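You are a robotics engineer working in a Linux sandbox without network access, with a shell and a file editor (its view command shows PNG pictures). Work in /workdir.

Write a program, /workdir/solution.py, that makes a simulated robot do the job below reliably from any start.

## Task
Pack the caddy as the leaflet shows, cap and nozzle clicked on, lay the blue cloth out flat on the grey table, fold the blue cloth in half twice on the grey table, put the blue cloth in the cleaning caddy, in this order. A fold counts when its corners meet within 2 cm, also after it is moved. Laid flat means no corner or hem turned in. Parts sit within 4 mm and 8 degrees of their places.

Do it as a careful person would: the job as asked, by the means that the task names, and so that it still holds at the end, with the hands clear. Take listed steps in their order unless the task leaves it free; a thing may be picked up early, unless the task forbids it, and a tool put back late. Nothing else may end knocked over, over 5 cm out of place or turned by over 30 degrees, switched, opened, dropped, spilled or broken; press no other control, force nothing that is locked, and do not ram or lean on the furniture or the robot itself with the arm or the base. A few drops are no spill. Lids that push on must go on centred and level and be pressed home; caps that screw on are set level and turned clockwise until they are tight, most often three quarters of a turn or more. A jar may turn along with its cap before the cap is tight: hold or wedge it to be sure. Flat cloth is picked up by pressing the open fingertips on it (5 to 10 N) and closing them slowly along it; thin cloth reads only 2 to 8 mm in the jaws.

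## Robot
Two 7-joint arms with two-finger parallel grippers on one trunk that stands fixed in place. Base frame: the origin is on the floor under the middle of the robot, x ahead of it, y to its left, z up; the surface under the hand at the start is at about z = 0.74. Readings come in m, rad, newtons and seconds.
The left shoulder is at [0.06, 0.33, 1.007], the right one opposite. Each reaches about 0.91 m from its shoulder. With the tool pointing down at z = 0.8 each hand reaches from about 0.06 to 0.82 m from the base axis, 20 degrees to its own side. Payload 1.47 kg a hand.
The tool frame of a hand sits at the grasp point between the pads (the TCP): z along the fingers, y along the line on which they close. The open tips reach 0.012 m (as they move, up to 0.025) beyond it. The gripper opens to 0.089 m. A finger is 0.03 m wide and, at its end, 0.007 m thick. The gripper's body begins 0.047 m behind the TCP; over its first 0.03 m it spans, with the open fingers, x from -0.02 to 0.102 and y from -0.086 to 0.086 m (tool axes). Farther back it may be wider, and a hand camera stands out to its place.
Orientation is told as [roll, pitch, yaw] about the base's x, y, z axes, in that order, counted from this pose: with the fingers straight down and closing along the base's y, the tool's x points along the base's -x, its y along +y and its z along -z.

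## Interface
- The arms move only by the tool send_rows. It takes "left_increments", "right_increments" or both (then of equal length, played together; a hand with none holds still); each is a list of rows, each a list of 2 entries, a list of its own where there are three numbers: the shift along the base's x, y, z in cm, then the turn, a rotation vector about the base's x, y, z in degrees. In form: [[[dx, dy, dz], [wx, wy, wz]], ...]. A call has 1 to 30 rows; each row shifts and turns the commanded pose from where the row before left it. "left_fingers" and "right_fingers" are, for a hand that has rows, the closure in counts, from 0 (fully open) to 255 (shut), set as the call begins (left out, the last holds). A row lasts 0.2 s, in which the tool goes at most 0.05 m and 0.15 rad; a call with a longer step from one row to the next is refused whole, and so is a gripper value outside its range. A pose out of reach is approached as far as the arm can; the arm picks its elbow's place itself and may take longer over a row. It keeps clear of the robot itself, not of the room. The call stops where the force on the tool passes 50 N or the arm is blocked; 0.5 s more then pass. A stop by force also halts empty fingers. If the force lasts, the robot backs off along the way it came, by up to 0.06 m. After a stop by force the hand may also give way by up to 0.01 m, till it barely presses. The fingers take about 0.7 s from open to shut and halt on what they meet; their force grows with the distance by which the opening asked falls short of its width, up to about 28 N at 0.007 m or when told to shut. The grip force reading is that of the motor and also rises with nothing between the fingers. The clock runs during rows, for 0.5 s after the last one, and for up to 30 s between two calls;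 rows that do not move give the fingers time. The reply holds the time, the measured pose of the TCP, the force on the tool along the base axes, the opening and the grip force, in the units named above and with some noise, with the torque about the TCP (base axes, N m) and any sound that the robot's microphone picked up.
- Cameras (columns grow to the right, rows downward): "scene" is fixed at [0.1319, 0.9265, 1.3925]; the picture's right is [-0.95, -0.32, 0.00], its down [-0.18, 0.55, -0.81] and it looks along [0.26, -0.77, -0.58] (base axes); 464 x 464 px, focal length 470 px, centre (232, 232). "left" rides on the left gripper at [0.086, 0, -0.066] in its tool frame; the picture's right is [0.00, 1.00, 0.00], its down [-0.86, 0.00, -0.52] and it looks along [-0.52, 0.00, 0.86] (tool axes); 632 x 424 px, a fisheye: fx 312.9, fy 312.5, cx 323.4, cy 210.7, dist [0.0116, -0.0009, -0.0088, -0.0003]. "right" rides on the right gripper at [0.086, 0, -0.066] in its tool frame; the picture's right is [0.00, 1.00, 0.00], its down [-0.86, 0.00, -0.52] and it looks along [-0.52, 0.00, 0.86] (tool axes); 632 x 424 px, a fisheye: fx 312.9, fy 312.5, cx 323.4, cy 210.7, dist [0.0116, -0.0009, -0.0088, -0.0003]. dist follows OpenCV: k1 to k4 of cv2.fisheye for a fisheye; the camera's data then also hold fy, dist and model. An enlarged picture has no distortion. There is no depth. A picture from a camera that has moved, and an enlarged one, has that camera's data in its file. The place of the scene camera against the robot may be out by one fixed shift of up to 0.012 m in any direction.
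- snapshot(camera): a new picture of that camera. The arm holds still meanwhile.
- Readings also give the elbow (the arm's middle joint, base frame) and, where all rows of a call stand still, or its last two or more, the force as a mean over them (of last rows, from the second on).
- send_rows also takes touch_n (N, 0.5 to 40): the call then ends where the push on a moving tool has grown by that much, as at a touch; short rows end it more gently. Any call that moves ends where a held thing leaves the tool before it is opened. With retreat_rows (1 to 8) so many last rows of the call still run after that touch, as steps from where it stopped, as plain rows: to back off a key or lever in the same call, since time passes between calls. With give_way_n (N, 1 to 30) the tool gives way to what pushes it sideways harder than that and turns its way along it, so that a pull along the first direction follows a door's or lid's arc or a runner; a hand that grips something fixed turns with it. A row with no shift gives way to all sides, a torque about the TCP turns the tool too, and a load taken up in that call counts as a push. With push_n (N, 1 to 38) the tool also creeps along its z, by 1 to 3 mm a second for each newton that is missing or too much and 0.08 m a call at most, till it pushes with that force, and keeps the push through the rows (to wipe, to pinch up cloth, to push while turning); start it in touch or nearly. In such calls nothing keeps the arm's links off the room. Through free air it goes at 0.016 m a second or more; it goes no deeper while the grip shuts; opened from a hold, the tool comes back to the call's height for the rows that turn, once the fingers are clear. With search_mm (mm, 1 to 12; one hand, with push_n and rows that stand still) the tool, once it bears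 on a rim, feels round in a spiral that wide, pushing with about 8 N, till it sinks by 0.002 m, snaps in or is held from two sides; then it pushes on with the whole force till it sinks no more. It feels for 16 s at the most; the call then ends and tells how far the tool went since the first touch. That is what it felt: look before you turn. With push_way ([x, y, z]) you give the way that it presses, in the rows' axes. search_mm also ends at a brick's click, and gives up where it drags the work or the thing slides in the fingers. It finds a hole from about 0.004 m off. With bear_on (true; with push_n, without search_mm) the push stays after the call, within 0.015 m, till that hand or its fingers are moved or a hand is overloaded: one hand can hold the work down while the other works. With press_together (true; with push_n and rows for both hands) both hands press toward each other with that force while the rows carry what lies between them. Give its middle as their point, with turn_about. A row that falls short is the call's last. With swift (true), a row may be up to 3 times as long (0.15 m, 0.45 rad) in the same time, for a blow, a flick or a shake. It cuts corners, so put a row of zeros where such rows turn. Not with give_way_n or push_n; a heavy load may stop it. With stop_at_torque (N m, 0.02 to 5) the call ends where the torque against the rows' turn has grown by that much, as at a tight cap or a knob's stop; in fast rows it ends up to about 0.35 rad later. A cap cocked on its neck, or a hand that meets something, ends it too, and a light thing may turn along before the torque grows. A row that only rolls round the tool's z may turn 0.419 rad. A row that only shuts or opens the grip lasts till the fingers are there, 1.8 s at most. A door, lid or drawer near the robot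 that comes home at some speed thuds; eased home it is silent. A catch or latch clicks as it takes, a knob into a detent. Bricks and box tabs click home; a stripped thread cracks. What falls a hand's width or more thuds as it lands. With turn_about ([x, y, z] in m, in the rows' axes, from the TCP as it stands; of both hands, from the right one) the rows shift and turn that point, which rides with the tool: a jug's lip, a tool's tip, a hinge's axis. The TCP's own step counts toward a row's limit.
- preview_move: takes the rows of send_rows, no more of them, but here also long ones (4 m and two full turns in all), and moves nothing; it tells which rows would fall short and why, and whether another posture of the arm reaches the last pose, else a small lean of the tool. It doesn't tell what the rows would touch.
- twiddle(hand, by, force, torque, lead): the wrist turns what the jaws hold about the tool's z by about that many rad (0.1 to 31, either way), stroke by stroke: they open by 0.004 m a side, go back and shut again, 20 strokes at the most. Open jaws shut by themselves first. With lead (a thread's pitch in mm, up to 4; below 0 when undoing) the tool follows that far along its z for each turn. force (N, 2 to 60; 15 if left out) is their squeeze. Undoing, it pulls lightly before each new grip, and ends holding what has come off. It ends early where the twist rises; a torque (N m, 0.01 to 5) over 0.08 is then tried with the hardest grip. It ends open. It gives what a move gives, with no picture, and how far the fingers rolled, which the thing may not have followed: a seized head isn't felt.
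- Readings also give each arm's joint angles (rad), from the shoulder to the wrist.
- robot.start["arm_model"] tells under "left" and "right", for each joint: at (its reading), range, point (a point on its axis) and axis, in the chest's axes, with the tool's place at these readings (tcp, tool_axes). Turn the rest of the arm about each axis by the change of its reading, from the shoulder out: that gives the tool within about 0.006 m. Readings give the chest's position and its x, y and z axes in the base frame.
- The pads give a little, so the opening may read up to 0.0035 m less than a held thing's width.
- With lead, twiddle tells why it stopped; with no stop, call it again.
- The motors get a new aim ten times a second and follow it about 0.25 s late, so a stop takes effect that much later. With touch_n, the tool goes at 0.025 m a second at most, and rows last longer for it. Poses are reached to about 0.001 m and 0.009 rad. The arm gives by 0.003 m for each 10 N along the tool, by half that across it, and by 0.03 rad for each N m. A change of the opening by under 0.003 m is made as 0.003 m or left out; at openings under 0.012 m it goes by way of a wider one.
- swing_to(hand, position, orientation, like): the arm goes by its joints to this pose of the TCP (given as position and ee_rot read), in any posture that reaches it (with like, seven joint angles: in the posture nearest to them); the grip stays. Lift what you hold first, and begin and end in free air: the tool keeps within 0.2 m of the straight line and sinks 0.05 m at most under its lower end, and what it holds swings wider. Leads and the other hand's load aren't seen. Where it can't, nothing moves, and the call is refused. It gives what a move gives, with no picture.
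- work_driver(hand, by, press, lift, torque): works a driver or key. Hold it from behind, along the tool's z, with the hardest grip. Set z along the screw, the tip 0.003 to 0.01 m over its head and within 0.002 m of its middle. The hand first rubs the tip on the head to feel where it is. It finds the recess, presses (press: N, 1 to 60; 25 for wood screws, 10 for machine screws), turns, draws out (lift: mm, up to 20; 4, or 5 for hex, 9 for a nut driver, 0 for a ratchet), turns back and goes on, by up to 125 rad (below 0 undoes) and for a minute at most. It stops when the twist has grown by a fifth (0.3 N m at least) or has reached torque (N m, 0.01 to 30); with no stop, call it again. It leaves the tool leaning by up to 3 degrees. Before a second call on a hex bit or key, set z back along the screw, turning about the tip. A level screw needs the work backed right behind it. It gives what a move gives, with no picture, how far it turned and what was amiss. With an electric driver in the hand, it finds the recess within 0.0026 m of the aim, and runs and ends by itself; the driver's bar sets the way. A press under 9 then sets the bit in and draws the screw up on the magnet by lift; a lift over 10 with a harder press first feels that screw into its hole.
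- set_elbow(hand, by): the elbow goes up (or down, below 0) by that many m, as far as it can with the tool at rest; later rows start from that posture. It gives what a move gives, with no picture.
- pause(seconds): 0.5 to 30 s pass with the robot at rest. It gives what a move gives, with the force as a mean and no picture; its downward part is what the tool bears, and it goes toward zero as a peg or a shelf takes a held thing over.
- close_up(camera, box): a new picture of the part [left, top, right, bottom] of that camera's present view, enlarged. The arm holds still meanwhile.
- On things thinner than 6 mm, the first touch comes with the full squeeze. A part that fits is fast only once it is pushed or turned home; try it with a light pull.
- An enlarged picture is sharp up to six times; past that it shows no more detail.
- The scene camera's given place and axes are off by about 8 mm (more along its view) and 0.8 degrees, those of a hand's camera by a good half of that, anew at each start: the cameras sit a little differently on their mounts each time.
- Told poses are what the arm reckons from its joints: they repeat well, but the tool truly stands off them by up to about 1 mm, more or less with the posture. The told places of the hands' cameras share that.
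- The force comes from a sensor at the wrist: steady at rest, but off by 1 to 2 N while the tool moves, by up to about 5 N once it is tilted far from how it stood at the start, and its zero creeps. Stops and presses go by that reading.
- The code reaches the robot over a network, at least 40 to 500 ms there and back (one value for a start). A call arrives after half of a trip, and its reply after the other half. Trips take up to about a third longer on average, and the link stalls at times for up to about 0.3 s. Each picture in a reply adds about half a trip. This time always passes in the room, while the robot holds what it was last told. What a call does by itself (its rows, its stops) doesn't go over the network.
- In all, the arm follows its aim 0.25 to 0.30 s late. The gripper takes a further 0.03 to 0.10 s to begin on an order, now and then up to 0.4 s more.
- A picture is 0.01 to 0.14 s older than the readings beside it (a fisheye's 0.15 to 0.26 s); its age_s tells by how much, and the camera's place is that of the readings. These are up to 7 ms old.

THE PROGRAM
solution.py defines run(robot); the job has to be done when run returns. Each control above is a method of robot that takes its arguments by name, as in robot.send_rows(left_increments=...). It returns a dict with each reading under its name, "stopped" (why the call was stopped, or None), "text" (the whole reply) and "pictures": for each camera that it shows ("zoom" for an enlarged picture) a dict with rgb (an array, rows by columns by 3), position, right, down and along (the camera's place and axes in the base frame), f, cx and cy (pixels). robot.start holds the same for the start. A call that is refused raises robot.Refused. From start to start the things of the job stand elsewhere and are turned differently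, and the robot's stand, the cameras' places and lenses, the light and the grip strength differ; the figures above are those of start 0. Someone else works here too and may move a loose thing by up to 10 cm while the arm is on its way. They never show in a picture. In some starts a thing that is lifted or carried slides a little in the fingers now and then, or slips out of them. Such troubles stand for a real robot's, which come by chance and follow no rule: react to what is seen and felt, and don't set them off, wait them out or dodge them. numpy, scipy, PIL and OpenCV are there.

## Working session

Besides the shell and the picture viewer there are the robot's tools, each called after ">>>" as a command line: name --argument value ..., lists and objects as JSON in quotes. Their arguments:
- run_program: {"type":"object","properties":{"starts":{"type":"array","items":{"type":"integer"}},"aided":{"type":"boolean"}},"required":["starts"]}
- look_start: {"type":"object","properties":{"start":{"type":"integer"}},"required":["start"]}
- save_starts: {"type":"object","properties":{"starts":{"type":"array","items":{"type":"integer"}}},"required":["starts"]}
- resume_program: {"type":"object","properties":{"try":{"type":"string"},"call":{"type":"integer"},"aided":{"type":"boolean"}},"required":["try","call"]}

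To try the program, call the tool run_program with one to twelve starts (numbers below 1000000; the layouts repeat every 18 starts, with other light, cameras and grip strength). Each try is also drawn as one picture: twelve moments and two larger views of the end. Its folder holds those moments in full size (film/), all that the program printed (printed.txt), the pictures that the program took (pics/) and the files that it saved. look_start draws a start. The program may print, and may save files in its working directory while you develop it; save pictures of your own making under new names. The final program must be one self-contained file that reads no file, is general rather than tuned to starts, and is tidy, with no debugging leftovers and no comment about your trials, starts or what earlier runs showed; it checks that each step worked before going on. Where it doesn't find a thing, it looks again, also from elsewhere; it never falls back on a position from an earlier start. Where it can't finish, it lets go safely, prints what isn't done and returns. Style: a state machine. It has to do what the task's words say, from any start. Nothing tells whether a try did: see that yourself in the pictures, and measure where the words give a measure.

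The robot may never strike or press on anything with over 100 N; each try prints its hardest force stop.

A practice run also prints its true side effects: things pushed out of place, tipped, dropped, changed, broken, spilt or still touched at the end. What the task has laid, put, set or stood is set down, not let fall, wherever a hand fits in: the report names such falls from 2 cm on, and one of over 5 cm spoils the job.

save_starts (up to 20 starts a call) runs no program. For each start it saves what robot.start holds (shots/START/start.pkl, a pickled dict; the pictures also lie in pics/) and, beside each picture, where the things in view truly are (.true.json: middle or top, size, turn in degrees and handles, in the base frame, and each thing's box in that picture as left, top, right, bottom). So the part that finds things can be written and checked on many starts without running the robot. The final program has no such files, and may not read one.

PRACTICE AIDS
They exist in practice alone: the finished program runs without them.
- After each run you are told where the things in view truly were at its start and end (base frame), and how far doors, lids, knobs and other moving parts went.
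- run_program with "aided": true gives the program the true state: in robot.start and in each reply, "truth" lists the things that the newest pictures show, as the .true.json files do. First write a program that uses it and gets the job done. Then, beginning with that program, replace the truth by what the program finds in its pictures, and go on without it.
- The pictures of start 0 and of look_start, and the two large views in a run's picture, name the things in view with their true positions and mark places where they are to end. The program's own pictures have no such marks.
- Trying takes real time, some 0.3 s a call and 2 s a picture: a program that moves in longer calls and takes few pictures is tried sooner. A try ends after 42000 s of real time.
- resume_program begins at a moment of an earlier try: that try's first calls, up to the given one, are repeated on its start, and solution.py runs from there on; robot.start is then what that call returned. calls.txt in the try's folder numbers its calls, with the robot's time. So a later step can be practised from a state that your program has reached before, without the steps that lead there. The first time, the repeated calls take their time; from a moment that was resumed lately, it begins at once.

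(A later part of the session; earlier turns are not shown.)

```bash
cd /workdir && cat src/g_pack.py
```

```text
# ---------------------------------------------------------------- moving about

class GiveUp(Exception):
    """The job can't be finished; the message says why."""


def overhead(x, y, z=1.16, lean=31):
    """The pose that has the hand's camera over that point; at the usual lean it looks straight down."""
    R = tool_axes(0.0, np.radians(lean))
    return np.array([x, y, z]) - R @ [0.086, 0, -0.066], R


def is_low(R):
    """Whether a hand turned like that sees what is before it at a grazing angle."""
    return R[2, 2] > -0.62 or R[2, 0] < -0.3


PARKED = {hand: (np.array([0.25, 0.64 * side, 1.02]), tool_axes(0.6 * side)) for hand, side in SIDE.items()}
LOOKOUTS = [(0.42, 0.33), (0.58, 0.2), (0.34, 0.0), (0.42, -0.4), (0.58, -0.15), (0.34, 0.47), (0.52, 0.5), (0.5, -0.58)]


class Worker:
    """What every stage of the job needs: safe travel, looking round, and a count of attempts."""

    def __init__(self, robot):
        self.body = Body(robot)
        self.cameras = Cameras(self.body)
        self.room = Room([arm.shoulder for arm in self.body.arms.values()])
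        self.attempts = Counter()

    def attempt(self, what, limit):
        self.attempts[what] += 1
        if self.attempts[what] > limit:
            raise GiveUp(f"could not {what}")
        return self.attempts[what]

    def route(self, hand, p, R, obstacles, load=None, headroom=0.02):
        """Poses from here to there, raised wherever the hand or its load would pass too close over something."""
        way = [self.body.pose(hand)] + self.body.way_round(hand, p, R, 12)
        places, turns = (np.array(column) for column in zip(*way))
        points = np.concatenate(hand_shape(0.03, max(self.body.gap(hand), 0.03) if load is not None else FULL_GAP))
        points = points if load is None else np.r_[points, load]
        lifts = np.maximum(headroom - obstacles.clearance(places, turns, points, 0.02), 0)
        lifts = np.max([np.roll(np.pad(lifts, 1), by) for by in (-1, 0, 1)], axis=0)[1:-1]
        return list(zip(places + lifts[:, None] * UP, turns)) + [(p, R)]

    def change_posture(self, hand, p, R):
        """Lifts the hand well clear and swings the arm into its usual posture on the way to a pose."""
        def aloft(p, R):
            places = np.linspace(at_height(p, 1.02), [0.42, 0.25 * SIDE[hand], 1.02], 6)
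            arm = self.body.arms[hand]
            return places[np.minimum(arm.slack(arm.postures(places, np.array([R] * 6))), 0.25).argmax()], R

        here, turned = self.body.pose(hand)
        if here[2] < 1.0:
            self.body.follow(self.body.through({hand: [(at_height(here, max(here[2], 0.93)), None), aloft(here, turned)]}))
        self.body.swing(hand, *aloft(p, R))

    def path_to(self, hand, p, R, obstacles, load):
        path = self.body.rows_along(hand, self.route(hand, p, R, obstacles, load)) + [(p, R)] * 2
        if self.body.keeps_posture(hand, path):
            return path
        self.change_posture(hand, p, R)
        return self.body.rows_along(hand, self.route(hand, p, R, obstacles, load)) + [(p, R)] * 2

    def travel(self, goals, load=None, but=(), gaps=None):
        """Takes hands to poses clear of everything known, and tells whether they got there."""
        away = {hand: goal for hand, goal in goals.items() if not self.body.is_at(hand, *goal)}
        paths = {hand: [goals[hand]] * 2 for hand, gap in (gaps or {}).items() if abs(self.body.gap(hand) - gap) > 0.003}
        if away:
            obstacles = Obstacles(self.room.heights(but))
            paths |= {hand: self.path_to(hand, *goal, obstacles, load) for hand, goal in away.items()}
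        if paths and self.body.follow(paths, {hand: gap for hand, gap in (gaps or {}).items() if hand in paths})["stopped"]:
            return False
        for hand, goal in goals.items():
            if not self.body.is_at(hand, *goal, 0.005) and self.body.is_at(hand, *goal, 0.03):
                self.body.move(hand, *goal)
        return all(self.body.is_at(hand, *goal, 0.005) for hand, goal in goals.items())

    def park(self, hand):
        if not self.body.is_at(hand, *PARKED[hand], 0.03):
            self.travel({hand: PARKED[hand]}, gaps={hand: FULL_GAP})

    def look_down_on(self, x, y):
        hand = "left" if y >= 0 else "right"
        if SIDE[hand] * self.body.at(other(hand))[1] > -0.3 or abs(y) < 0.1:
            self.park(other(hand))
        self.travel({hand: overhead(x, y)}, gaps={hand: FULL_GAP})
        return self.cameras.look(hand)

    def see_slab(self, slab, view):
        """Finds the caddy or the board anew in a wide view; what is packed in the caddy moves with it."""
        rough = spot_slab(slab, view, self.room)
        laid = fit_slab(rough, view, self.room.hides(view))
        if rough.score > 0.45 and laid.score > 0.55:
            self.room.lay(laid)
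        return rough.score > 0.45 and laid.score > 0.55

    def confirm_slab(self, slab, view, hidden):
        """Tells whether a view shows the caddy or the board about where it was, and notes its exact place."""
        laid = fit_slab(self.room.slabs[slab], view, self.room.hides(view) | hidden)
        if laid.score > 0.55:
            self.room.lay(laid)
        return laid.score > 0.55

    def push_board(self, side, costs, distance):
        """Pushes against one of the board's long sides with the shut fingers of the left hand, at the best of those
        places along it."""
        board, arm, ways = self.room.slabs[BOARD], self.body.arms["left"], list(product(costs, (1, -1)))
        p = np.array([at_height(board.place([side * 0.064, along, 0]), TABLE + 0.032) for along, _ in ways])
        R = np.array([tool_axes(board.yaw + flip * np.pi / 2) for _, flip in ways])
        clear = Obstacles(self.room.heights()).clearance(p, R, np.concatenate(hand_shape(0, 0)), 0.0025) > 0
        best = np.argmax(np.minimum(arm.slack(arm.postures(p, R)), 0.3) + clear - [costs[along] for along, _ in ways])
        p, R, push = p[best], R[best], -side * heading(board.yaw)
        self.park("right")
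        if not self.travel({"left": (p + 0.035 * UP, R)}, gaps={"left": 0}):
            return
        if not self.body.move("left", p, R, step=0.005, touch_n=4)["stopped"]:
            self.body.move("left", p + distance * push, R, step=0.005, touch_n=15)
        self.body.follow(self.body.through({"left": [(p, R), (p + 0.06 * UP, R)]}))

    def see_parts(self, view):
        """Notes where the loose parts are, and gives all their sightings. A standing brush hardly shows from above,
        so the board's hole counts as a sighting of it, to be checked from close by like any other."""
        found = [matches[0] for matches in sightings(set(PARTS) - self.room.packed, view, self.room)]
        if BOARD in self.room.slabs and BRUSH not in self.room.packed:
            found.append(Placed(BRUSH, at_height(self.room.slabs[BOARD].centre, HOLE_FLOOR + BRUSH.length / 2), UP, 0.48))
        for placed in sorted(found, key=lambda placed: merit(placed) - self.room.doubt(placed)):
            if merit(placed) - self.room.doubt(placed) > 0.3:
                self.room.parts[placed.part] = placed
        return found


# ---------------------------------------------------------------- packing the caddy

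class Packer(Worker):
    """The states that take the five parts to their places, in the leaflet's order."""

    def __init__(self, robot):
        super().__init__(robot)
        self.part = self.trip = self.held = None
        self.failed, self.false_leads, self.clicked = [], [], False

    def look_round(self):
        """Learns how the cameras sit and finds the caddy, the board, the parts and the cloth."""
        self.travel({hand: overhead(0.57, 0.22 * side) for hand, side in SIDE.items()}, gaps=dict.fromkeys(HANDS, FULL_GAP))
        far = {hand: self.cameras.calibrate(hand)[0] for hand in HANDS}
        self.travel({"left": overhead(*LOOKOUTS[0]), "right": overhead(*LOOKOUTS[3])})
        near = {hand: self.cameras.look(hand) for hand in HANDS}
        for slab, hand in ((CADDY, "right"), (BOARD, "left")):
            any(self.see_slab(slab, view) for view in (near[hand], far[hand], far[other(hand)]))
        for view in (*near.values(), *far.values()):
            self.room.see_cloth(view)
        self.see_parts(far["left"])
        self.see_parts(near["left"])
        return self.next_part if CADDY in self.room.slabs else self.find_caddy

    def find_caddy(self):
        x, y = LOOKOUTS[(2 + self.attempt("find the caddy", 6)) % len(LOOKOUTS)]
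        return self.next_part if self.see_slab(CADDY, self.look_down_on(x, y)) else self.find_caddy

    def next_part(self):
        part = next((part for part in PARTS if part not in self.room.packed), None)
        if part is not self.part:
            self.part, self.failed, self.false_leads = part, [], []
        if part is None:
            return self.after_packing
        return self.reach_for_part if part is SPRAY and part in self.room.parts else self.find_part

    def find_part(self):
        """Looks from above, first near where the part was last seen and then from elsewhere."""
        last = self.room.parts.get(self.part)
        near = np.array(LOOKOUTS[0]) if last is None else last.centre[:2]
        self.attempt(f"find the {self.part.name}", 8)

        def promise(placed):
            return merit(placed) - 0.2 * sum(np.linalg.norm((placed.centre - lead)[:2]) < 0.02 for lead in self.false_leads)

        for x, y in sorted(LOOKOUTS, key=lambda lookout: np.linalg.norm(lookout - near)):
            view = self.look_down_on(x, y)
            self.see_slab(BOARD if y > 0 else CADDY, view)
            self.room.see_cloth(view)
            leads = [placed for placed in self.see_parts(view) if placed.part is self.part and promise(placed) > 0.33]
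            if leads:
                self.room.parts[self.part] = max(
                    leads, key=lambda placed: promise(placed) - min(np.linalg.norm(placed.centre[:2] - near), 0.3))
                return self.reach_for_part
        self.false_leads = []
        return self.find_part

    def see_seated(self, view):
        """The part at its place in the caddy, if that is what the picture shows."""
        self.confirm_slab(CADDY, view, seat_of(self.part, self.room).cover(view))
        seen = fit_outline(seat_of(self.part, self.room), view, np.eye(3) / 0.003, np.eye(3)[:2] / 0.02,
                           floor=CADDY_TOP + 0.003)
        return seen if seen.score > 0.4 and self.is_seated(seen) else None

    def see_part(self, hand, expected):
        """The exact place of the part, looked for where it should be and then in the whole view."""
        for points in (expected.rings(), None):
            view = self.cameras.look(hand, points, 0.025)
            if np.linalg.norm(expected.centre - seat_of(self.part, self.room).centre) < 0.045:
                seen = self.see_seated(view)
                if seen is not None:
                    return seen
            rivals = {self.part, CAP} if self.part is SPRAY else {self.part}
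            leads = [m for m in sightings(rivals, view, self.room, expected.centre) if m[0].part is self.part]
            leads = leads[:3] + [by_edges(expected, view)] * (points is not None)
            places = [(pin_down(matches, view, self.room), matches[0].score) for matches in leads if matches]
            best, _ = max(places, default=(None, 0), key=lambda pair: pair[0].score + 1.5 * pair[1]
                          - 2.5 * min(np.linalg.norm(pair[0].centre - expected.centre), 0.1))
            if best is not None and best.score > self.part.fair_fit:
                self.see_surroundings(view, best)
                return best if points is not None else replace(best, score=0.0)
        return None

    def see_surroundings(self, view, seen):
        """Sets right what a close view of a part shows of the board and of the other loose parts."""
        if BOARD in self.room.slabs:
            self.confirm_slab(BOARD, view, seen.cover(view))
        for part in set(self.room.parts) - self.room.packed - {seen.part}:
            if ruled_out(self.room.parts[part], view, seen):
                del self.room.parts[part]

    def plan(self):
        patience = 1 - min(self.attempts[f"move the {self.part.name} on"], 3) / 3
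        return Planner(self.body, self.room, self.part, self.failed).plan(self.room.parts[self.part], patience)

    def reach_for_part(self):
        """Brings a hand before the part and has a close look; goes on when the plan still holds after it."""
        self.attempt(f"reach the {self.part.name}", 16)
        expected, trip = self.room.parts[self.part], self.plan()
        if trip is None:
            hand = "left" if expected.centre[1] > 0 else "right"
            goal = self.viewpoint(hand, expected.centre)
        else:
            hand, goal = trip.hand, (stand_off(trip.pick.p, trip.pick.R), trip.pick.R)
        self.park(other(hand))
        if not self.travel({hand: goal}, gaps={hand: FULL_GAP}) and trip is not None:
            self.failed.append((hand, trip.pick.p, trip.pick.R))
            return self.reach_for_part
        seen = self.see_part(hand, expected)
        if seen is None:
            self.false_leads.append(expected.centre)
            self.failed += [(hand, trip.pick.p, trip.pick.R)] if trip else []
            return self.find_part
        self.room.parts[self.part] = seen
        if self.is_seated(seen):
            return self.note_packed
        self.trip = self.plan()
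        if self.trip is None:
            return self.make_room if seen.score else self.reach_for_part
        pick = self.trip.pick
        ready = seen.score and self.trip.hand == hand and self.body.is_at(hand, stand_off(pick.p, pick.R), pick.R, 0.035)
        return self.grasp_part if ready else self.reach_for_part

    def viewpoint(self, hand, point):
        """An easy pose from which the hand's camera has that point near the middle of its picture."""
        arm = self.body.arms[hand]
        R = np.array([tool_axes(azimuth, lean) for azimuth in np.arange(12) * np.pi / 6 for lean in (0.15, 0.5)])
        p = at_height(point, max(point[2], TABLE + 0.03)) - 0.12 * R[..., 2]
        q = arm.postures(p, R)
        effort = np.nan_to_num(np.abs(q - self.body.joints(hand)).sum(1))
        best = np.argmax(np.minimum(arm.slack(q), 0.4) - 0.02 * effort)
        return p[best], R[best]

    def make_room(self):
        """Pushes the board a little away from a part that lies too close to it for a finger."""
        placed, board = self.room.parts[self.part], self.room.slabs.get(BOARD)
        self.attempt(f"get at the {self.part.name}", 3)
        beside = board is not None and (np.abs(board.own(placed.centre)[:2]) < BOARD.outline[2, :2] + 0.05).all()
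        if not beside or placed.centre[2] - placed.part.rise(placed.axis) > TABLE + 0.006:
            return self.find_part
        x, y, _ = board.own(placed.centre)
        places = [y + way * (placed.part.length / 2 + apart) for way, apart in product((-1, 1), (0.025, 0.05))]
        self.push_board(np.sign(x), {along: abs(along - y) + 5 * along ** 2 for along in places}, 0.034)
        return self.find_part

    def is_seated(self, placed):
        seat = seat_of(placed.part, self.room)
        return np.linalg.norm(placed.centre - seat.centre) < 0.005 and angle(placed.axis, seat.axis) < 0.12

    def holds_part(self):
        width = self.trip.grip.width(self.part)
        return 0.7 * width < self.body.gap(self.trip.hand) < width + 0.003

    def grasp_part(self):
        hand, pick, placed = self.trip.hand, self.trip.pick, self.room.parts[self.part]
        self.attempt(f"pick up the {self.part.name}", 9)
        before = pick.p - 0.03 * pick.R[:, 2]
        self.body.follow(self.body.through({hand: [(stand_off(pick.p, pick.R), pick.R), (before, None)]}, 0.015),
                         {hand: pick.opening})
        self.body.move(hand, pick.p, pick.R, step=0.005, touch_n=4)
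        if self.body.is_at(hand, pick.p, pick.R, 0.0025):
            self.body.still([hand], 1, {hand: 0})
            if self.holds_part():
                p, R = self.body.pose(hand)
                self.held = Placed(self.part, (placed.centre - p) @ R * [1, 0, 1], unit(placed.axis @ R * [1, 0, 1]))
                return self.carry_part
        self.failed.append((hand, pick.p, pick.R))
        self.let_go(hand, pick.opening)
        return self.reach_for_part

    def let_go(self, hand, opening):
        p, R = self.body.pose(hand)
        self.body.still([hand], 1, {hand: opening})
        self.body.follow(self.body.through({hand: [(p - 0.03 * R[:, 2], R), (stand_off(p, R, 0.01), R)]}, 0.015))

    def in_hand(self):
        p, R = self.body.pose(self.trip.hand)
        return Placed(self.part, p + R @ self.held.centre, R @ self.held.axis)

    def pose_for(self, target, R):
        """The tool pose, turned as little as may be from R, that has the held part at the target."""
        axis = R @ self.held.axis
        R = turn(unit(np.cross(axis, target.axis)) * angle(axis, target.axis)) @ R
        return target.centre - R @ self.held.centre, R

    def carry_to(self, p, R):
        return self.travel({self.trip.hand: (p, R)}, self.held.rings(8).reshape(-1, 3), but=(self.part,))

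    def carry_part(self):
        """Takes the part before its seat or over its stopover; a low hand first has a look at the seat from above."""
        trip, hand = self.trip, self.trip.hand
        self.attempt(f"carry the {self.part.name}", 14)
        if trip.final and is_low(trip.place.R):
            R = np.array([tool_axes(azimuth_of(np.cross(UP, trip.place.R[:, 1])), lean) for lean in (0.35, 0.1, -0.15, -0.35)])
            mouth, arm = trip.target.at(ENTRY[self.part]), self.body.arms[hand]
            p = mouth - R @ [0.05, 0, 0.12]
            steepest = np.minimum(arm.slack(arm.postures(p, R)), 0.08).argmax()
            arrived = self.carry_to(p[steepest], R[steepest])
            if arrived and self.holds_part() and not self.see_seat(self.cameras.look(hand, mouth, 0.075)):
                return self.find_seat
        target = seat_of(self.part, self.room) if trip.final else trip.target
        p, R = self.pose_for(target, trip.place.R)
        goal = stand_off(p, R, ENTRY[self.part] + 0.02) if trip.final else p + 0.03 * UP
        arrived = self.holds_part() and self.carry_to(goal, R)
        if not self.holds_part():
            return self.part_dropped
        if not arrived:
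            self.failed.append((hand, trip.place.p, trip.place.R))
            return self.replan_carry
        return self.aim_part if trip.final else self.set_part_down

    def replan_carry(self):
        """Finds another end for the trip; a part that won't go in is put down, to be taken afresh."""
        to_seat = self.attempts[f"seat the {self.part.name}"] % 3 != 2 and self.base_is_packed()
        trip = Planner(self.body, self.room, self.part, self.failed).onward(self.trip, to_seat)
        if trip is None:
            raise GiveUp(f"found nowhere to put the {self.part.name}")
        self.trip = trip
        return self.carry_part

    def base_is_packed(self):
        return self.part not in BASES or BASES[self.part][0] in self.room.packed

    def part_dropped(self):
        self.room.parts[self.part] = Placed(self.part, at_height(self.in_hand().centre, TABLE + self.part.radius), heading(0))
        self.false_leads, self.held = [], None
        return self.find_part

    def feel_down(self, hand, p, R):
        """Lowers the hand towards a pose till it meets something, and tells how far above the pose that was."""
        self.body.move(hand, p - 0.002 * UP, R, step=0.003, touch_n=3)
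        return self.body.at(hand)[2] - p[2]

    def press(self, hand, force, rows, **options):
        """Bears down with that force, and notes the click of a part that goes home."""
        reply = self.body.still([hand], rows, push_n=force, push_way=[0, 0, -1], **options)
        self.clicked |= any(sound in reply["text"] for sound in ("snap", "click"))

    def set_part_down(self):
        hand, target = self.trip.hand, self.trip.target
        self.attempts[f"move the {self.part.name} on"] += 1
        p, R = self.pose_for(target, self.trip.place.R)
        self.body.move(hand, p + 0.012 * UP, R, step=0.01)
        if self.feel_down(hand, p, R) < -0.0015:
            self.press(hand, 2, 2)
        self.release()
        return self.reach_for_part if self.base_is_packed() else self.next_part

    def release(self):
        self.room.parts[self.part], self.held = self.in_hand(), None
        self.let_go(self.trip.hand, self.trip.place.opening)

    def see_held(self, view):
        """Finds how the part sits in the fingers by now: it can only have slid and turned along the pads."""
        (p, R), expected = view.tool, self.in_hand()
        turns = np.array([R[:, 1] / 0.002, np.cross(expected.axis, R[:, 1]) / 0.015])
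        seen = fit_outline(expected, view, R.T / [[0.0015], [0.0002], [0.0015]], turns)
        if seen.score > 0.45:
            self.held = Placed(self.part, (seen.centre - p) @ R, seen.axis @ R)
        return seen

    def see_seat(self, view):
        """Finds the caddy, or the bottle that takes the part, where it was expected."""
        in_place = self.confirm_slab(CADDY, view, self.in_hand().cover(view))
        if self.part not in BASES:
            return in_place
        base = fit_outline(self.room.parts[BASES[self.part][0]], view, UP[None] / 0.0005, np.eye(3)[:2] / 0.01,
                           floor=CADDY_TOP + 0.003, hidden=self.in_hand().cover(view))
        if base.score > 0.5:
            self.room.parts[base.part] = base
        return base.score > 0.5 or in_place and shows_shoulder(base, view)

    def aim_part(self):
        """Looks at the part in the hand and at its seat, which may have been moved meanwhile."""
        hand, seat = self.trip.hand, seat_of(self.part, self.room)
        view = self.cameras.look(hand, np.concatenate([seat.rings(), self.in_hand().rings()]), 0.035)
        self.see_held(view)
        return self.seat_part if is_low(view.tool[1]) or self.see_seat(view) else self.find_seat

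    def find_seat(self):
        """Looks for the caddy from high up; a bottle that has left it is no longer counted as packed."""
        hand = self.trip.hand
        self.attempt(f"see where the {self.part.name} goes", 6)
        self.carry_to(*overhead(*self.room.slabs[CADDY].centre[:2], 1.2))
        view = self.cameras.look(hand)
        if self.see_slab(CADDY, view) and self.part in BASES and not shows_shoulder(self.room.parts[BASES[self.part][0]], view):
            self.room.packed.discard(BASES[self.part][0])
        return self.replan_carry if self.holds_part() else self.part_dropped

    def seat_part(self):
        """Feels the part into its place, searching round where it lands on the rim, and presses a push fit home."""
        hand, seat, entry = self.trip.hand, seat_of(self.part, self.room), ENTRY[self.part]
        tries, pushed_on = self.attempt(f"seat the {self.part.name}", 7), self.part in BASES
        p, R = self.pose_for(seat, self.trip.place.R)
        above = p + (entry + 0.004) * UP
        self.body.follow(self.body.through({hand: [(above + 0.008 * UP, R), (above, None), (above, None)]}, 0.02))
        if not self.holds_part():
            return self.part_dropped

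        def on_rim():
            return not self.clicked and self.body.at(hand)[2] - p[2] > 0.7 * entry

        self.clicked = False
        met = self.feel_down(hand, p, R) > -0.0012 or not pushed_on
        if met and self.part is NOZZLE:
            self.push_home(hand)
        if met and (on_rim() or self.part is NOZZLE and not self.clicked):
            self.press(hand, 36 if pushed_on else 8, 3, search_mm=5)
        if met and pushed_on:
            self.push_home(hand)
        elif met and self.body.at(hand)[2] - p[2] > 0.0015:
            self.press(hand, 5, 2)
        if not met or on_rim():
            self.body.move(hand, above + 0.015 * UP, R, step=0.01)
            self.failed += [(hand, self.trip.place.p, self.trip.place.R)] * (tries > 1)
            return self.find_seat
        self.release()
        return self.check_seat

    def push_home(self, hand):
        """Pushes hard unless the part has clicked already, and takes the load off again."""
        if not self.clicked:
            self.press(hand, 37, 6)
        if self.body.force(hand)[2] > 5:
            self.press(hand, 2, 2)

    def check_seat(self):
        """Looks whether the part is in its place; for a push fit it is the click that counts."""
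        hand, seat = self.trip.hand, seat_of(self.part, self.room)
        self.body.still([hand], 1, {hand: FULL_GAP})
        seen = self.see_seated(self.cameras.look(hand, seat.rings(), 0.04))
        if seen is None and self.part not in BASES:
            return self.reach_for_part
        self.room.parts[self.part] = seen or seat_of(self.part, self.room)
        return self.note_packed

    def note_packed(self):
        if self.part in BASES and not self.clicked:
            return self.press_home
        self.room.packed.add(self.part)
        self.clicked = False
        return self.next_part

    def press_home(self):
        """Sets a part that hasn't clicked yet upright between the pads, from two sides, and presses on its top."""
        hand, seat, arm = "right", seat_of(self.part, self.room), self.body.arms["right"]
        self.attempt(f"click the {self.part.name} on", 4)
        R = np.array([tool_axes(azimuth) for azimuth in np.arange(12) * np.pi / 6])
        width = 2 * self.part.radius
        p = seat.at(0.006) + tip_length(width) * UP
        slack = arm.slack(arm.postures(np.array([p] * 12), R))
        best = np.argmax(np.min([np.roll(slack, by) for by in range(4)], axis=0))
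        self.park("left")
        self.body.move(hand, self.body.at(hand) + 0.02 * UP)
        if not self.travel({hand: (p + 0.06 * UP, R[best])}, gaps={hand: FULL_GAP}):
            return self.reach_for_part
        for turned, last in ((R[best], False), (R[best - 3], True)):
            self.body.move(hand, p + 0.06 * UP, turned)
            if not self.body.move(hand, p + 0.004 * UP, turned, step=0.005, touch_n=4)["stopped"]:
                self.body.still([hand], 1, {hand: 0})
            is_there = abs(self.body.gap(hand) - width) < 0.004
            if is_there and last:
                self.press(hand, 18, 3)
                self.press(hand, 2, 2)
            self.let_go(hand, FULL_GAP)
            if not is_there:
                return self.find_base
        p = seat.at(self.part.length) + tip_length(0) * UP + 0.0035 * turned[:, 1] * (self.part is NOZZLE)
        self.body.move(hand, p + 0.025 * UP, gap=0, step=0.002)
        if self.feel_down(hand, p - 0.003 * UP, turned) > 0:
            self.push_home(hand)
            self.clicked |= abs(self.body.at(hand)[2] - p[2]) < 0.0015
        self.body.move(hand, p + 0.04 * UP, turned, step=0.02)
        self.trip = replace(self.trip, hand=hand)
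        return self.check_seat

    def find_base(self):
        """The fingers didn't find the part on its bottle: either the caddy has been moved, or the part has come off."""
        before = seat_of(self.part, self.room).centre
        self.see_slab(CADDY, self.look_down_on(*before[:2]))
        return self.press_home if np.linalg.norm(seat_of(self.part, self.room).centre - before) > 0.005 else self.find_part
```

```bash
cd /workdir && cat src/a_base.py src/i_run.py src/dev.py src/dev2.py; cat t/sp.py t/sq.py
```

```text
from collections import Counter
from dataclasses import dataclass, replace
from functools import cached_property
from itertools import product

import cv2
import numpy as np
from scipy.ndimage import gaussian_filter1d, maximum_filter1d
from scipy.spatial.transform import Rotation

HANDS = ("left", "right")
SIDE = {"left": 1, "right": -1}
UP = np.array([0.0, 0.0, 1.0])
TOOL_DOWN = np.diag([-1.0, 1.0, -1.0])
FULL_GAP = 0.0887
TABLE, BOARD_TOP, CADDY_TOP, HOLE_FLOOR = 0.74, 0.758, 0.769, 0.745
NEAR_EDGE, FAR_EDGE = 0.2, 0.78


# ---------------------------------------------------------------- geometry

def unit(v):
    v = np.asarray(v, float)
    return v / np.maximum(np.linalg.norm(v, axis=-1, keepdims=True), 1e-12)


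def turn(rotvec):
    return cv2.Rodrigues(np.asarray(rotvec, float))[0]


def rotvec(matrix):
    return Rotation.from_matrix(matrix).as_rotvec()


def angle(a, b):
    return float(np.arccos(np.clip(unit(a) @ unit(b), -1.0, 1.0)))


def heading(azimuth):
    return np.array([np.cos(azimuth), np.sin(azimuth), 0.0])


def azimuth_of(v):
    return float(np.arctan2(v[1], v[0]))


def at_height(point, z):
    return np.array([point[0], point[1], z])


def tool_axes(camera_side, lean=0.0):
    """Fingers down with the camera towards that azimuth; a positive lean lifts the camera."""
    x = heading(camera_side)
    return np.column_stack([x, np.cross(-UP, x), -UP]) @ turn([0.0, lean, 0.0])


def tip_length(gap):
    """How far the fingertips reach beyond the TCP at that opening."""
    return float(np.sqrt(0.055 ** 2 - (gap / 2 - 0.008) ** 2) - 0.0289)


def other(hand):
    return "left" if hand == "right" else "right"


# ---------------------------------------------------------------- the arms

class Arm:
    """Kinematics of one arm, from the model that the robot hands out; it works on many poses at once."""

    def __init__(self, start, hand):
        model = start["arm_model"][hand]
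        chest, axes = np.array(start["chest position"]), np.array(start["chest axes"])
        self.zero = np.array(model["at"])
        self.points = np.array(model["point"]) @ axes + chest
        self.axes = unit(np.array(model["axis"]) @ axes)
        self.skews = np.cross(np.eye(3), self.axes[:, None])
        self.tcp = np.array(model["tcp"]) @ axes + chest
        self.tool = Rotation.from_matrix((np.array(model["tool_axes"]) @ axes).T).as_matrix()
        self.shoulder = self.points[0]
        self.low, self.high = np.array(model["range"]).T
        self.low[[3, 5]], self.high[5] = (0.7, -1.2), 2.7

    def forward(self, q):
        R, t = np.tile(np.eye(3), (len(q), 1, 1)), np.zeros((len(q), 3))
        points, axes = np.empty((2, len(q), 7, 3))
        for i, skew in enumerate(self.skews):
            points[:, i], axes[:, i] = R @ self.points[i] + t, R @ self.axes[i]
            by = (q[:, i] - self.zero[i])[:, None, None]
            R = R @ (np.eye(3) + np.sin(by) * skew + (1 - np.cos(by)) * skew @ skew)
            t = points[:, i] - R @ self.points[i]
        return R @ self.tcp + t, R @ self.tool, points, axes

    def postures(self, p, R):
        """Joint angles for poses, with the elbow up and the wrist bent down; not a number where out of reach."""
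        away = p - 0.25 * R[..., 2] - self.shoulder
        q = np.tile([0.0, 0.0, 0.0, 1.9, 0.0, 1.24, 0.0], (len(p), 1))
        q[:, 0] = np.arctan2(away[:, 1], away[:, 0])
        _, tool, _, axes = self.forward(q)
        across = unit(R[..., 1] - R[:, 2:, 1] * (R[..., 2] - UP) / np.minimum(R[:, 2:, 2] - 1, -0.1))
        q[:, 6] = np.arctan2((np.cross(tool[..., 1], across) * axes[:, 6]).sum(1), (tool[..., 1] * across).sum(1))
        todo = np.flatnonzero(np.linalg.norm(away, axis=1) < 0.73)
        solved = np.zeros(len(p), bool)
        for _ in range(20):
            if not len(todo):
                break
            tcp, tool, points, axes = self.forward(q[todo])
            error = np.c_[p[todo] - tcp, 0.25 * rotvec(R[todo] @ tool.transpose(0, 2, 1)), -0.05 * q[todo, 2]]
            J = np.dstack([np.cross(axes, tcp[:, None] - points), 0.25 * axes, 0 * axes[..., :1]])
            J[:, 2, 6] = 0.05
            step = np.linalg.solve(J @ J.transpose(0, 2, 1) + 2e-4 * np.eye(7), J @ error[..., None])[..., 0]
            q[todo] += step * np.minimum(1.0, 0.6 / (np.abs(step).max(1, keepdims=True) + 1e-9))
            q[:, :6] = np.clip(q[:, :6], self.low[:6], self.high[:6])
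            solved[todo] = np.abs(error[:, :6]).max(1) < 5e-4
            todo = todo[~solved[todo]]
        q[:, 6] = (q[:, 6] + np.pi) % (2 * np.pi) - np.pi
        return np.where(solved[:, None], q, np.nan)

    def posture(self, p, R):
        return self.postures(np.array([p], float), np.array([R]))[0]

    def track(self, q, path):
        """The postures that the arm passes through on rows, where it always moves its joints as little as it can."""
        postures = [q]
        for (p, R), share in product(path, (0.5, 1.0)):
            tcp, tool, points, axes = (a[0] for a in self.forward(postures[-1][None]))
            J = np.c_[np.cross(axes, tcp - points), axes]
            error = share * np.r_[p - tcp, rotvec(R @ tool.T)]
            postures.append(postures[-1] + J @ np.linalg.solve(J.T @ J + 1e-4 * np.eye(6), error))
        return np.array(postures)

    def elbow(self, q):
        return self.forward(q[None])[2][0, 3]

    def spine(self, q):
        """Points along the arm from the shoulder to the hand."""
        joints = self.forward(np.nan_to_num(q))[2]
        return np.concatenate([np.linspace(joints[:, a], joints[:, b], 6, axis=1) for a, b in ((0, 3), (3, 5), (5, 6))], 1)

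    def slack(self, q):
        """Room left in the tightest joint, in rad; below zero where the pose can't be held."""
        return np.nan_to_num(np.minimum(q - self.low, self.high - q).min(-1), nan=-1.0)


class Body:
    """Moves the two arms and keeps the newest readings."""

    STEP, TURN = 0.048, 0.145

    def __init__(self, robot):
        self.robot = robot
        self.reading = robot.start
        self.arms = {hand: Arm(robot.start, hand) for hand in HANDS}

    def call(self, name, **arguments):
        reply = getattr(self.robot, name)(**arguments)
        if "left_position" in reply:
            self.reading = reply
        return reply

    def pose(self, hand):
        R = Rotation.from_euler("xyz", self.reading[hand + "_ee_rot"]).as_matrix() @ TOOL_DOWN
        return np.array(self.reading[hand + "_position"]), R

    def at(self, hand):
        return np.array(self.reading[hand + "_position"])

    def joints(self, hand):
        return np.array(self.reading[hand + "_joint angles"])

    def gap(self, hand):
        return self.reading[hand + "_finger_gap"]

    def grips(self, hand):
        return self.reading[hand + "_grip_force"] > 12

    def force(self, hand):
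        return np.array(self.reading[hand + "_force"])

    def follow(self, paths, gaps=None, **options):
        """Plays lists of poses, a row each; gaps sets the jaws' openings as it begins."""
        count = max(len(path) for path in paths.values())
        rows = {}
        for hand, path in paths.items():
            poses = [self.pose(hand)] + list(path) + [path[-1]] * (count - len(path))
            rows[hand] = [[(100 * (b[0] - a[0])).tolist(), np.degrees(rotvec(b[1] @ a[1].T)).tolist()]
                          for a, b in zip(poses, poses[1:])]
        for first in range(0, count, 30):
            arguments = {hand + "_increments": rows[hand][first:first + 30] for hand in rows}
            for hand, gap in (gaps or {}).items():
                arguments[hand + "_fingers"] = int(np.clip(round(255 * (1 - gap / FULL_GAP)), 0, 255))
            reply = self.call("send_rows", **arguments, **options)
            if reply["stopped"]:
                break
        return reply

    def line(self, start, end, count):
        swing = rotvec(end[1] @ start[1].T)
        return [(start[0] + s * (end[0] - start[0]), turn(s * swing) @ start[1])
                for s in np.arange(1, count + 1) / count]

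    def rows_needed(self, start, end, step):
        return max(1, int(np.ceil(max(np.linalg.norm(end[0] - start[0]) / step,
                                      np.linalg.norm(rotvec(end[1] @ start[1].T)) / self.TURN))))

    def through(self, routes, step=STEP):
        """Rows along straight legs through the given poses, the hands keeping pace leg by leg."""
        paths = {hand: [] for hand in routes}
        last = {hand: self.pose(hand) for hand in routes}
        for leg in range(max(len(route) for route in routes.values())):
            ends = {hand: route[min(leg, len(route) - 1)] for hand, route in routes.items()}
            ends = {hand: (np.asarray(p, float), last[hand][1] if R is None else R) for hand, (p, R) in ends.items()}
            count = max(self.rows_needed(last[hand], ends[hand], step) for hand in routes)
            for hand in routes:
                paths[hand] += self.line(last[hand], ends[hand], count)
            last = ends
        return paths

    def rows_along(self, hand, poses, step=STEP):
        """Rows at an even pace along a chain of poses, keeping its sharp corners."""
        poses = [self.pose(hand)] + poses
        path, kept = [], poses[0]
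        for pose, after in zip(poses[1:], poses[2:] + [None]):
            straight = after is not None and angle(pose[0] - kept[0], after[0] - pose[0]) < 0.5
            if not (straight and self.rows_needed(kept, after, step) == 1) and not np.allclose(pose[0], kept[0], atol=1e-6):
                path, kept = path + self.line(kept, pose, self.rows_needed(kept, pose, step)), pose
        return path

    def move(self, hand, p, R=None, gap=None, step=STEP, **options):
        return self.follow(self.through({hand: [(p, R)]}, step), None if gap is None else {hand: gap}, **options)

    def still(self, hands, rows, gaps=None, **options):
        return self.follow({hand: [self.pose(hand)] * rows for hand in hands}, gaps, **options)

    def way_round(self, hand, p, R, pieces=10):
        """Poses on the way to a pose that keep the joints off their stops."""
        arm, now = self.arms[hand], self.joints(hand)
        goal = arm.posture(p, R)
        if np.isnan(goal[0]):
            return self.line(self.pose(hand), (p, R), pieces)
        shares = np.arange(pieces + 1)[:, None] / pieces
        places, turns, _, _ = arm.forward(now + shares * (goal - now))
        places[:, 2] = self.at(hand)[2] + shares[:, 0] * (p[2] - self.at(hand)[2])
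        return list(zip(places[1:-1], turns[1:-1])) + [(p, R)]

    def keeps_posture(self, hand, path):
        """Whether those rows leave the elbow up and the joints off their stops."""
        arm = self.arms[hand]
        passed, usual = arm.track(self.joints(hand), path), arm.posture(*path[-1])
        return np.isnan(usual[0]) or (np.abs(passed[4:, [0, 6]]).max(initial=0) < arm.high[0] - 0.02
                                      and arm.slack(passed[-1]) > min(0.15, arm.slack(usual) - 0.08)
                                      and arm.elbow(passed[-1])[2] > arm.elbow(usual)[2] - 0.1)

    def swing(self, hand, p, R):
        """Goes by the joints into the usual posture for a pose, and tells whether the robot would."""
        like, orientation = self.arms[hand].posture(p, R), Rotation.from_matrix(R @ TOOL_DOWN).as_euler("xyz")
        try:
            return not np.isnan(like[0]) and not self.call("swing_to", hand=hand, position=np.asarray(p).tolist(),
                                                           orientation=orientation.tolist(), like=like.tolist())["stopped"]
        except self.robot.Refused:
            return False

    def is_at(self, hand, p, R, within=0.003):
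        now, turned = self.pose(hand)
        return np.linalg.norm(now - p) < within and np.linalg.norm(rotvec(R @ turned.T)) < 12 * within


def run(robot):
    job = Folder(robot)
    state = job.look_round
    try:
        while state is not None:
            state = state()
    except (GiveUp, robot.Refused) as reason:
        job.let_everything_go()
        print(f"Stopped: {reason}. Not done: {'; '.join(STEPS[job.steps_done:])}.")

# ---- dev helpers
import time, pickle, traceback
np.set_printoptions(precision=4,suppress=True,linewidth=220)
_LOG=open('log.txt','w'); _T0=time.time(); _N=[0]; _CALLS=[]; _LAST=[None]
def say(*a):
    print(*a,file=_LOG); _LOG.flush()
_call=Body.call
def _logged(self,name,**k):
    r=_call(self,name,**k); _N[0]+=1; _LAST[0]=r
    _CALLS.append((_N[0],name,k,{a:b for a,b in r.items() if a not in('pictures',)},None))
    if r.get('stopped'): say('   #%d %s STOP %s'%(_N[0],name,r['stopped'][:110]))
    extra=[l for l in r['text'].split('\n') if not l.startswith(('left_','right_','chest','time_s','left joints','right joints','taken')) and 'of its own' not in l and 'stops so far' not in l and l[:40]!=(r.get('stopped') or '')[:40] and l.strip()]
    if extra: say('   #%d %s TEXT %s'%(_N[0],name,' | '.join(extra)[:300]))
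    return r
Body.call=_logged
def show(b,tag,hands=HANDS):
    r=b.reading
    say('#%d t=%.1f real=%.0f %s'%(_N[0],r['time_s'],time.time()-_T0,tag),*['| %s %s F%s gap %.4f gf %.0f'%(h[0],r[h+'_position'],r[h+'_force'],r[h+'_finger_gap'],r[h+'_grip_force']) for h in hands])
def truth(name,r=None):
    for t in (r or _LAST[0]).get('truth',[]):
        if t['name']==name and 'centre' in t: return t
def zoom(b,cam,point,half):
    v=View(b.robot.start['pictures'][cam]); u=v.pixels(point)
    if cam!='scene':
        p0,R0=np.array(b.robot.start[cam+'_position']),Rotation.from_euler('xyz',b.robot.start[cam+'_ee_rot']).as_matrix()@TOOL_DOWN
        p,R=b.pose(cam); u=v.pixels(p0+R0@R.T@(np.asarray(point)-p))
    H,W=v.rgb.shape[:2]; u=np.clip(u,half,[W-half,H-half])
    return b.call('close_up',camera=cam,box=[int(u[0]-half),int(u[1]-half),int(u[0]+half),int(u[1]+half)])
def dump(): pickle.dump(_CALLS,open('calls.pkl','wb'))
import os
START=int(os.getcwd().split('start')[-1].split('_')[0])
def layout(robot):
    c=truth('blue cloth',robot.start)['centre']
    C=[[0.446,-0.007],[0.441,0.025],[0.444,-0.023],[0.359,-0.024],[0.41,0.029],[0.45,0.09],[0.413,-0.066],[0.484,-0.026],[0.444,-0.012],[0.418,0.067],[0.441,0.042],[0.369,-0.01],[0.493,-0.031],[0.392,-0.056],[0.391,0.142],[0.462,0.008],[0.454,-0.088],[0.444,-0.077]]
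    return int(np.argmin(np.linalg.norm(np.array(C)-c[:2],axis=1)))
def run(robot):
    try: experiment(robot)
    except Exception: say(traceback.format_exc()); print(traceback.format_exc()[-300:])
    dump()

# ---- dev wrappers
TN={SPRAY:'screen spray',BLOWER:'air blower',CAP:'spray cap',NOZZLE:'blower nozzle',BRUSH:'keyboard brush'}
def mm(v): return np.round(1000*np.asarray(v),1)
def err(p):
    t=truth(TN[p.part]) if p is not None else None
    if p is None: return 'None'
    return '%s s%.2f %s t%.1f'%(p.part.name,p.score,p.centre,np.degrees(p.tilt))+(' ERR%s T%d'%(mm(p.centre-t['centre']),t['tilt']) if t else '')
_VIEWS=[]
def wrap(cls,name,after):
    f=getattr(cls,name)
    def g(self,*a,**k):
        r=f(self,*a,**k); after(self,r,*a,**k); return r
    g.__name__=name; setattr(cls,name,g)
def hold(h): return 'az%d ln%d c%.2f o%d'%(np.degrees(azimuth_of(np.cross(UP,h.R[:,1])))%360,np.degrees(np.arctan2(h.R[2,0],-h.R[2,2])),h.cost,1000*h.opening)
def trip(t): return 'NO PLAN' if t is None else '%s g%d/%d %.2f: %s > %s'%(t.hand,np.degrees(t.grip.slant),1000*t.grip.height,t.cost,hold(t.pick),hold(t.place))+(' FINAL' if t.final else ' @%.2f,%.2f'%tuple(t.target.centre[:2]))
wrap(Packer,'plan',lambda s,r:say('      plan',trip(r)))
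wrap(Packer,'see_part',lambda s,r,*a:say('      see',err(r)))
_sh=Packer.see_held
def _see_held(s,v):
    n=s.in_hand(); r=_sh(s,v); say('      held nominal',err(n),'| fit',err(r),'d_tool',mm((r.centre-n.centre)@v.tool[1]),'dang %.1f'%np.degrees(angle(r.axis,n.axis))); return r
Packer.see_held=_see_held
wrap(Packer,'press',lambda s,r,h,f,*a,**k:say('      press',f,k,'z %.4f'%s.body.at(h)[2],'F',s.body.force(h),'gap %.1f'%(1000*s.body.gap(h)),s.clicked,(truth(TN[s.part]) or {}).get('centre')))
wrap(Worker,'change_posture',lambda s,r,h,*a:say('      change_posture',h,s.body.at(h),s.body.joints(h)))
def _seat(s,r,v):
    t=truth('cleaning caddy'); l=s.room.slabs[CADDY]; line='      seat %s caddy s%.2f'%(r,l.score)
    if t and s.part in HOLES: line+=' hole ERR%s'%mm(l.place([*HOLES[s.part][:2],0])-Laid(CADDY,at_height(t['centre'],.769),np.radians(t['yaw'])).place([*HOLES[s.part][:2],0]))
    if s.part in BASES: line+=' base '+err(s.room.parts[BASES[s.part][0]])
    say(line)
wrap(Packer,'see_seat',_seat)
wrap(Packer,'feel_down',lambda s,r,h,*a:say('      down %.1f'%(1000*r),'F',s.body.force(h)))
wrap(Packer,'is_seated',lambda s,r,p:say('      seated',r,err(p),'off',mm(p.centre-seat_of(p.part,s.room).centre)) if np.linalg.norm(p.centre-seat_of(p.part,s.room).centre)<.05 else None)
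wrap(Worker,'see_slab',lambda s,r,slab,v:say('      slab',slab.colour,r,*([s.room.slabs[slab].centre,round(np.degrees(s.room.slabs[slab].yaw)),'%.2f'%s.room.slabs[slab].score] if r else [])))
wrap(Worker,'see_parts',lambda s,r,v:say('      parts',' | '.join(err(p) for k,p in s.room.parts.items() if k not in s.room.packed)))
wrap(Cameras,'calibrate',lambda s,r,h:say('      calib',h,mm(s.mounts[h][:3]),np.degrees(s.mounts[h][3:]).round(2),'met %.2f'%r[1],s.greys[h]))
def _travel(s,r,goals,*a,**k):
    for h,(p,R) in goals.items():
        if not r: say('      NOT ARRIVED',h,mm(s.body.at(h)-p),'q',s.body.joints(h),'want',s.body.arms[h].posture(p,R))
wrap(Worker,'travel',_travel)
def _look(s,v,h,*a,**k): _VIEWS.append((_N[0],h,v.tool,v.gap,s.mounts[h],s.greys[h],_LAST[0].get('truth')))
wrap(Cameras,'look',_look)
LIMIT=[480,70,4]
def drive(job,state):
    try:
        while state:
            h=job.trip.hand if getattr(job,'trip',None) else 'left'; b=job.body
            say('#%d t=%.1f real=%.0f %s %s | %s %s gap %.1f'%(_N[0],b.reading['time_s'],time.time()-_T0,state.__name__.upper(),getattr(job.part,'name',''),h[0],b.at(h),1000*b.gap(h)))
            if b.reading['time_s']>LIMIT[0] or sum(job.attempts.values())>LIMIT[1] or any(v>LIMIT[2] for k,v in job.attempts.items() if k.startswith('find')): raise GiveUp('dev limit %s'%dict(job.attempts))
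            state=state()
    except GiveUp as e: say('GIVEUP',e); print('GIVEUP',e)
    finally: pickle.dump(_VIEWS,open('views.pkl','wb'))
import pickle,re,sys,glob,numpy as np
np.set_printoptions(precision=0,suppress=True,linewidth=220)
# per run: corner offsets by layer (bottom..top) as (u: first fold's open side, v: second fold's open side, z)
A={}
for f in sorted(glob.glob('runs/%s*/log.txt'%sys.argv[1])):
    run=f.split('/')[1]; L=open(f).read(); C={c[0]:c for c in pickle.load(open(f'runs/{run}/calls.pkl','rb'))}
    def cloth(n):
        while n>0:
            t=[t for t in C[n][3].get('truth',[]) if t['name']=='blue cloth'] if n in C else []
            if t: return np.array(t[0]['own_corners']),np.array(t[0]['centre'])
            n-=1
    at=lambda s:[int(x) for x in re.findall(r'#(\d+) t=\d+ real=\d+ '+s+' ',L)]
    if not at('CHECK_STOWED'): continue
    # layers: from the folds
    n1=at('SECOND_FOLD')[-1]; P,c=cloth(n1); near=np.argsort(P[:,0])[:2]; far=np.argsort(P[:,0])[2:]
    H=cloth(at('LAY_HALF')[-1])[0]; top=lambda pair:sorted(pair,key=lambda i:H[i,2])
    order=top(near)+top(far)[::-1]; line='%s %s'%(run[9:],''.join(map(str,order)))
    for tag,n in (('c2',at('PUSH_TO_EDGE')[0]),('end',max(C))):
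        P,c=cloth(n); d=(P.mean(0)-c)*[1,1,0]; d/=np.linalg.norm(d); r=np.cross(d,[0,0,1]); u=(d-r)/2**.5; v=(d+r)/2**.5
        Q=1000*(P[order]-P[order[0]])@np.array([u,v,[0,0,1]]).T; A.setdefault(tag,[]).append(Q)
        D=np.linalg.norm(Q[:,None]-Q,axis=-1); i,j=np.unravel_index(D.argmax(),D.shape)
        line+=' %s u%s v%s z%s %d(%d%d)'%(tag,Q[1:,0].round().astype(int).tolist(),Q[1:,1].round().astype(int).tolist(),Q[1:,2].round().astype(int).tolist(),round(D.max()),i,j)
    print(line.replace(', ',','))
for tag,Q in A.items(): Q=np.array(Q); print(tag,'mean',Q.mean(0)[1:].T.round().tolist(),'sd',Q.std(0)[1:].T.round().tolist())
import re,sys,glob
AB={'FIND_CORNERS':'fc','TAKE_HEM':'T','HANG_CLOTH':'','DRAW_OUT':'','CHECK_FLAT':'flat','FIRST_FOLD':'F1','LAY_HALF':'h','CLOSE_FIRST_FOLD':'','CHECK_FIRST_FOLD':'c1','SECOND_FOLD':'F2','CLOSE_SECOND_FOLD':'','CHECK_SECOND_FOLD':'c2','PUSH_TO_EDGE':'edge','TAKE_FOLDED':'take','HOIST_FOLDED':'','STOW_FOLDED':'stow','CHECK_STOWED':'end','FINISH':'','AFTER_PACKING':''}
for f in sorted(glob.glob('runs/%s*/log.txt'%sys.argv[1]),key=lambda f:(f.split('_')[0],int(re.search(r'start(\d+)',f).group(1)))):
    L=open(f).read(); out=[]; i=L.find('AFTER_PACKING'); R=L[:i] if i>0 else L
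    from collections import Counter
    c=Counter(re.findall(r'real=\d+ (\w+) (\w+)',R)); odd=['%s.%s%d'%(k[1][:3],k[0][:5].lower(),v) for k,v in c.items() if (k[0] in('MAKE_ROOM','PRESS_HOME','PART_DROPPED','FIND_SEAT','FIND_BASE','REPLAN_CARRY') or (k[0] in('FIND_PART','SEAT_PART') and v>1) or (k[0]=='GRASP_PART' and v>2))]
    for m in re.finditer(r'#\d+ t=(\d+) real=\d+ (\w+) gaps(.*)|(inset 30)|choose \w+ .*? out (-?\d+)|(GIVEUP.{0,40})',L[max(i-30,0):]):
        if m.group(4): out.append('i30'); continue
        if m.group(6): out.append(m.group(6)); continue
        if m.group(5): out.append(('P' if "'P'" in m.group(0) else 'W')+('-' if abs(int(m.group(5)))>90 else '+')); continue
        a=AB.get(m.group(2),m.group(2).lower()); rest=m.group(3); t=m.group(1)
        if m.group(2)=='AFTER_PACKING': a='t'+t
        if a=='flat': a+=(re.search(r'open (\S+)',rest) or [0,''])[1][1:]
        if a=='c1': a+='(%s)'%','.join(re.search(r'MISS (\d+) (\d+)',rest).groups()) if 'MISS' in rest else '(?)'
        if a in('c2','end','take'): a+='(%s)'%'/'.join(re.search(r'xy (\d+) 3d (\d+)',rest).groups()) if 'SPREAD' in rest else '(?)'
        if a and a not in('T',): out.append(a)
    s=int(re.search(r'start(\d+)',f).group(1))
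    print('%d(L%d)'%(s,s%18),*odd,'|',*out,'t'+t if out else '')
```

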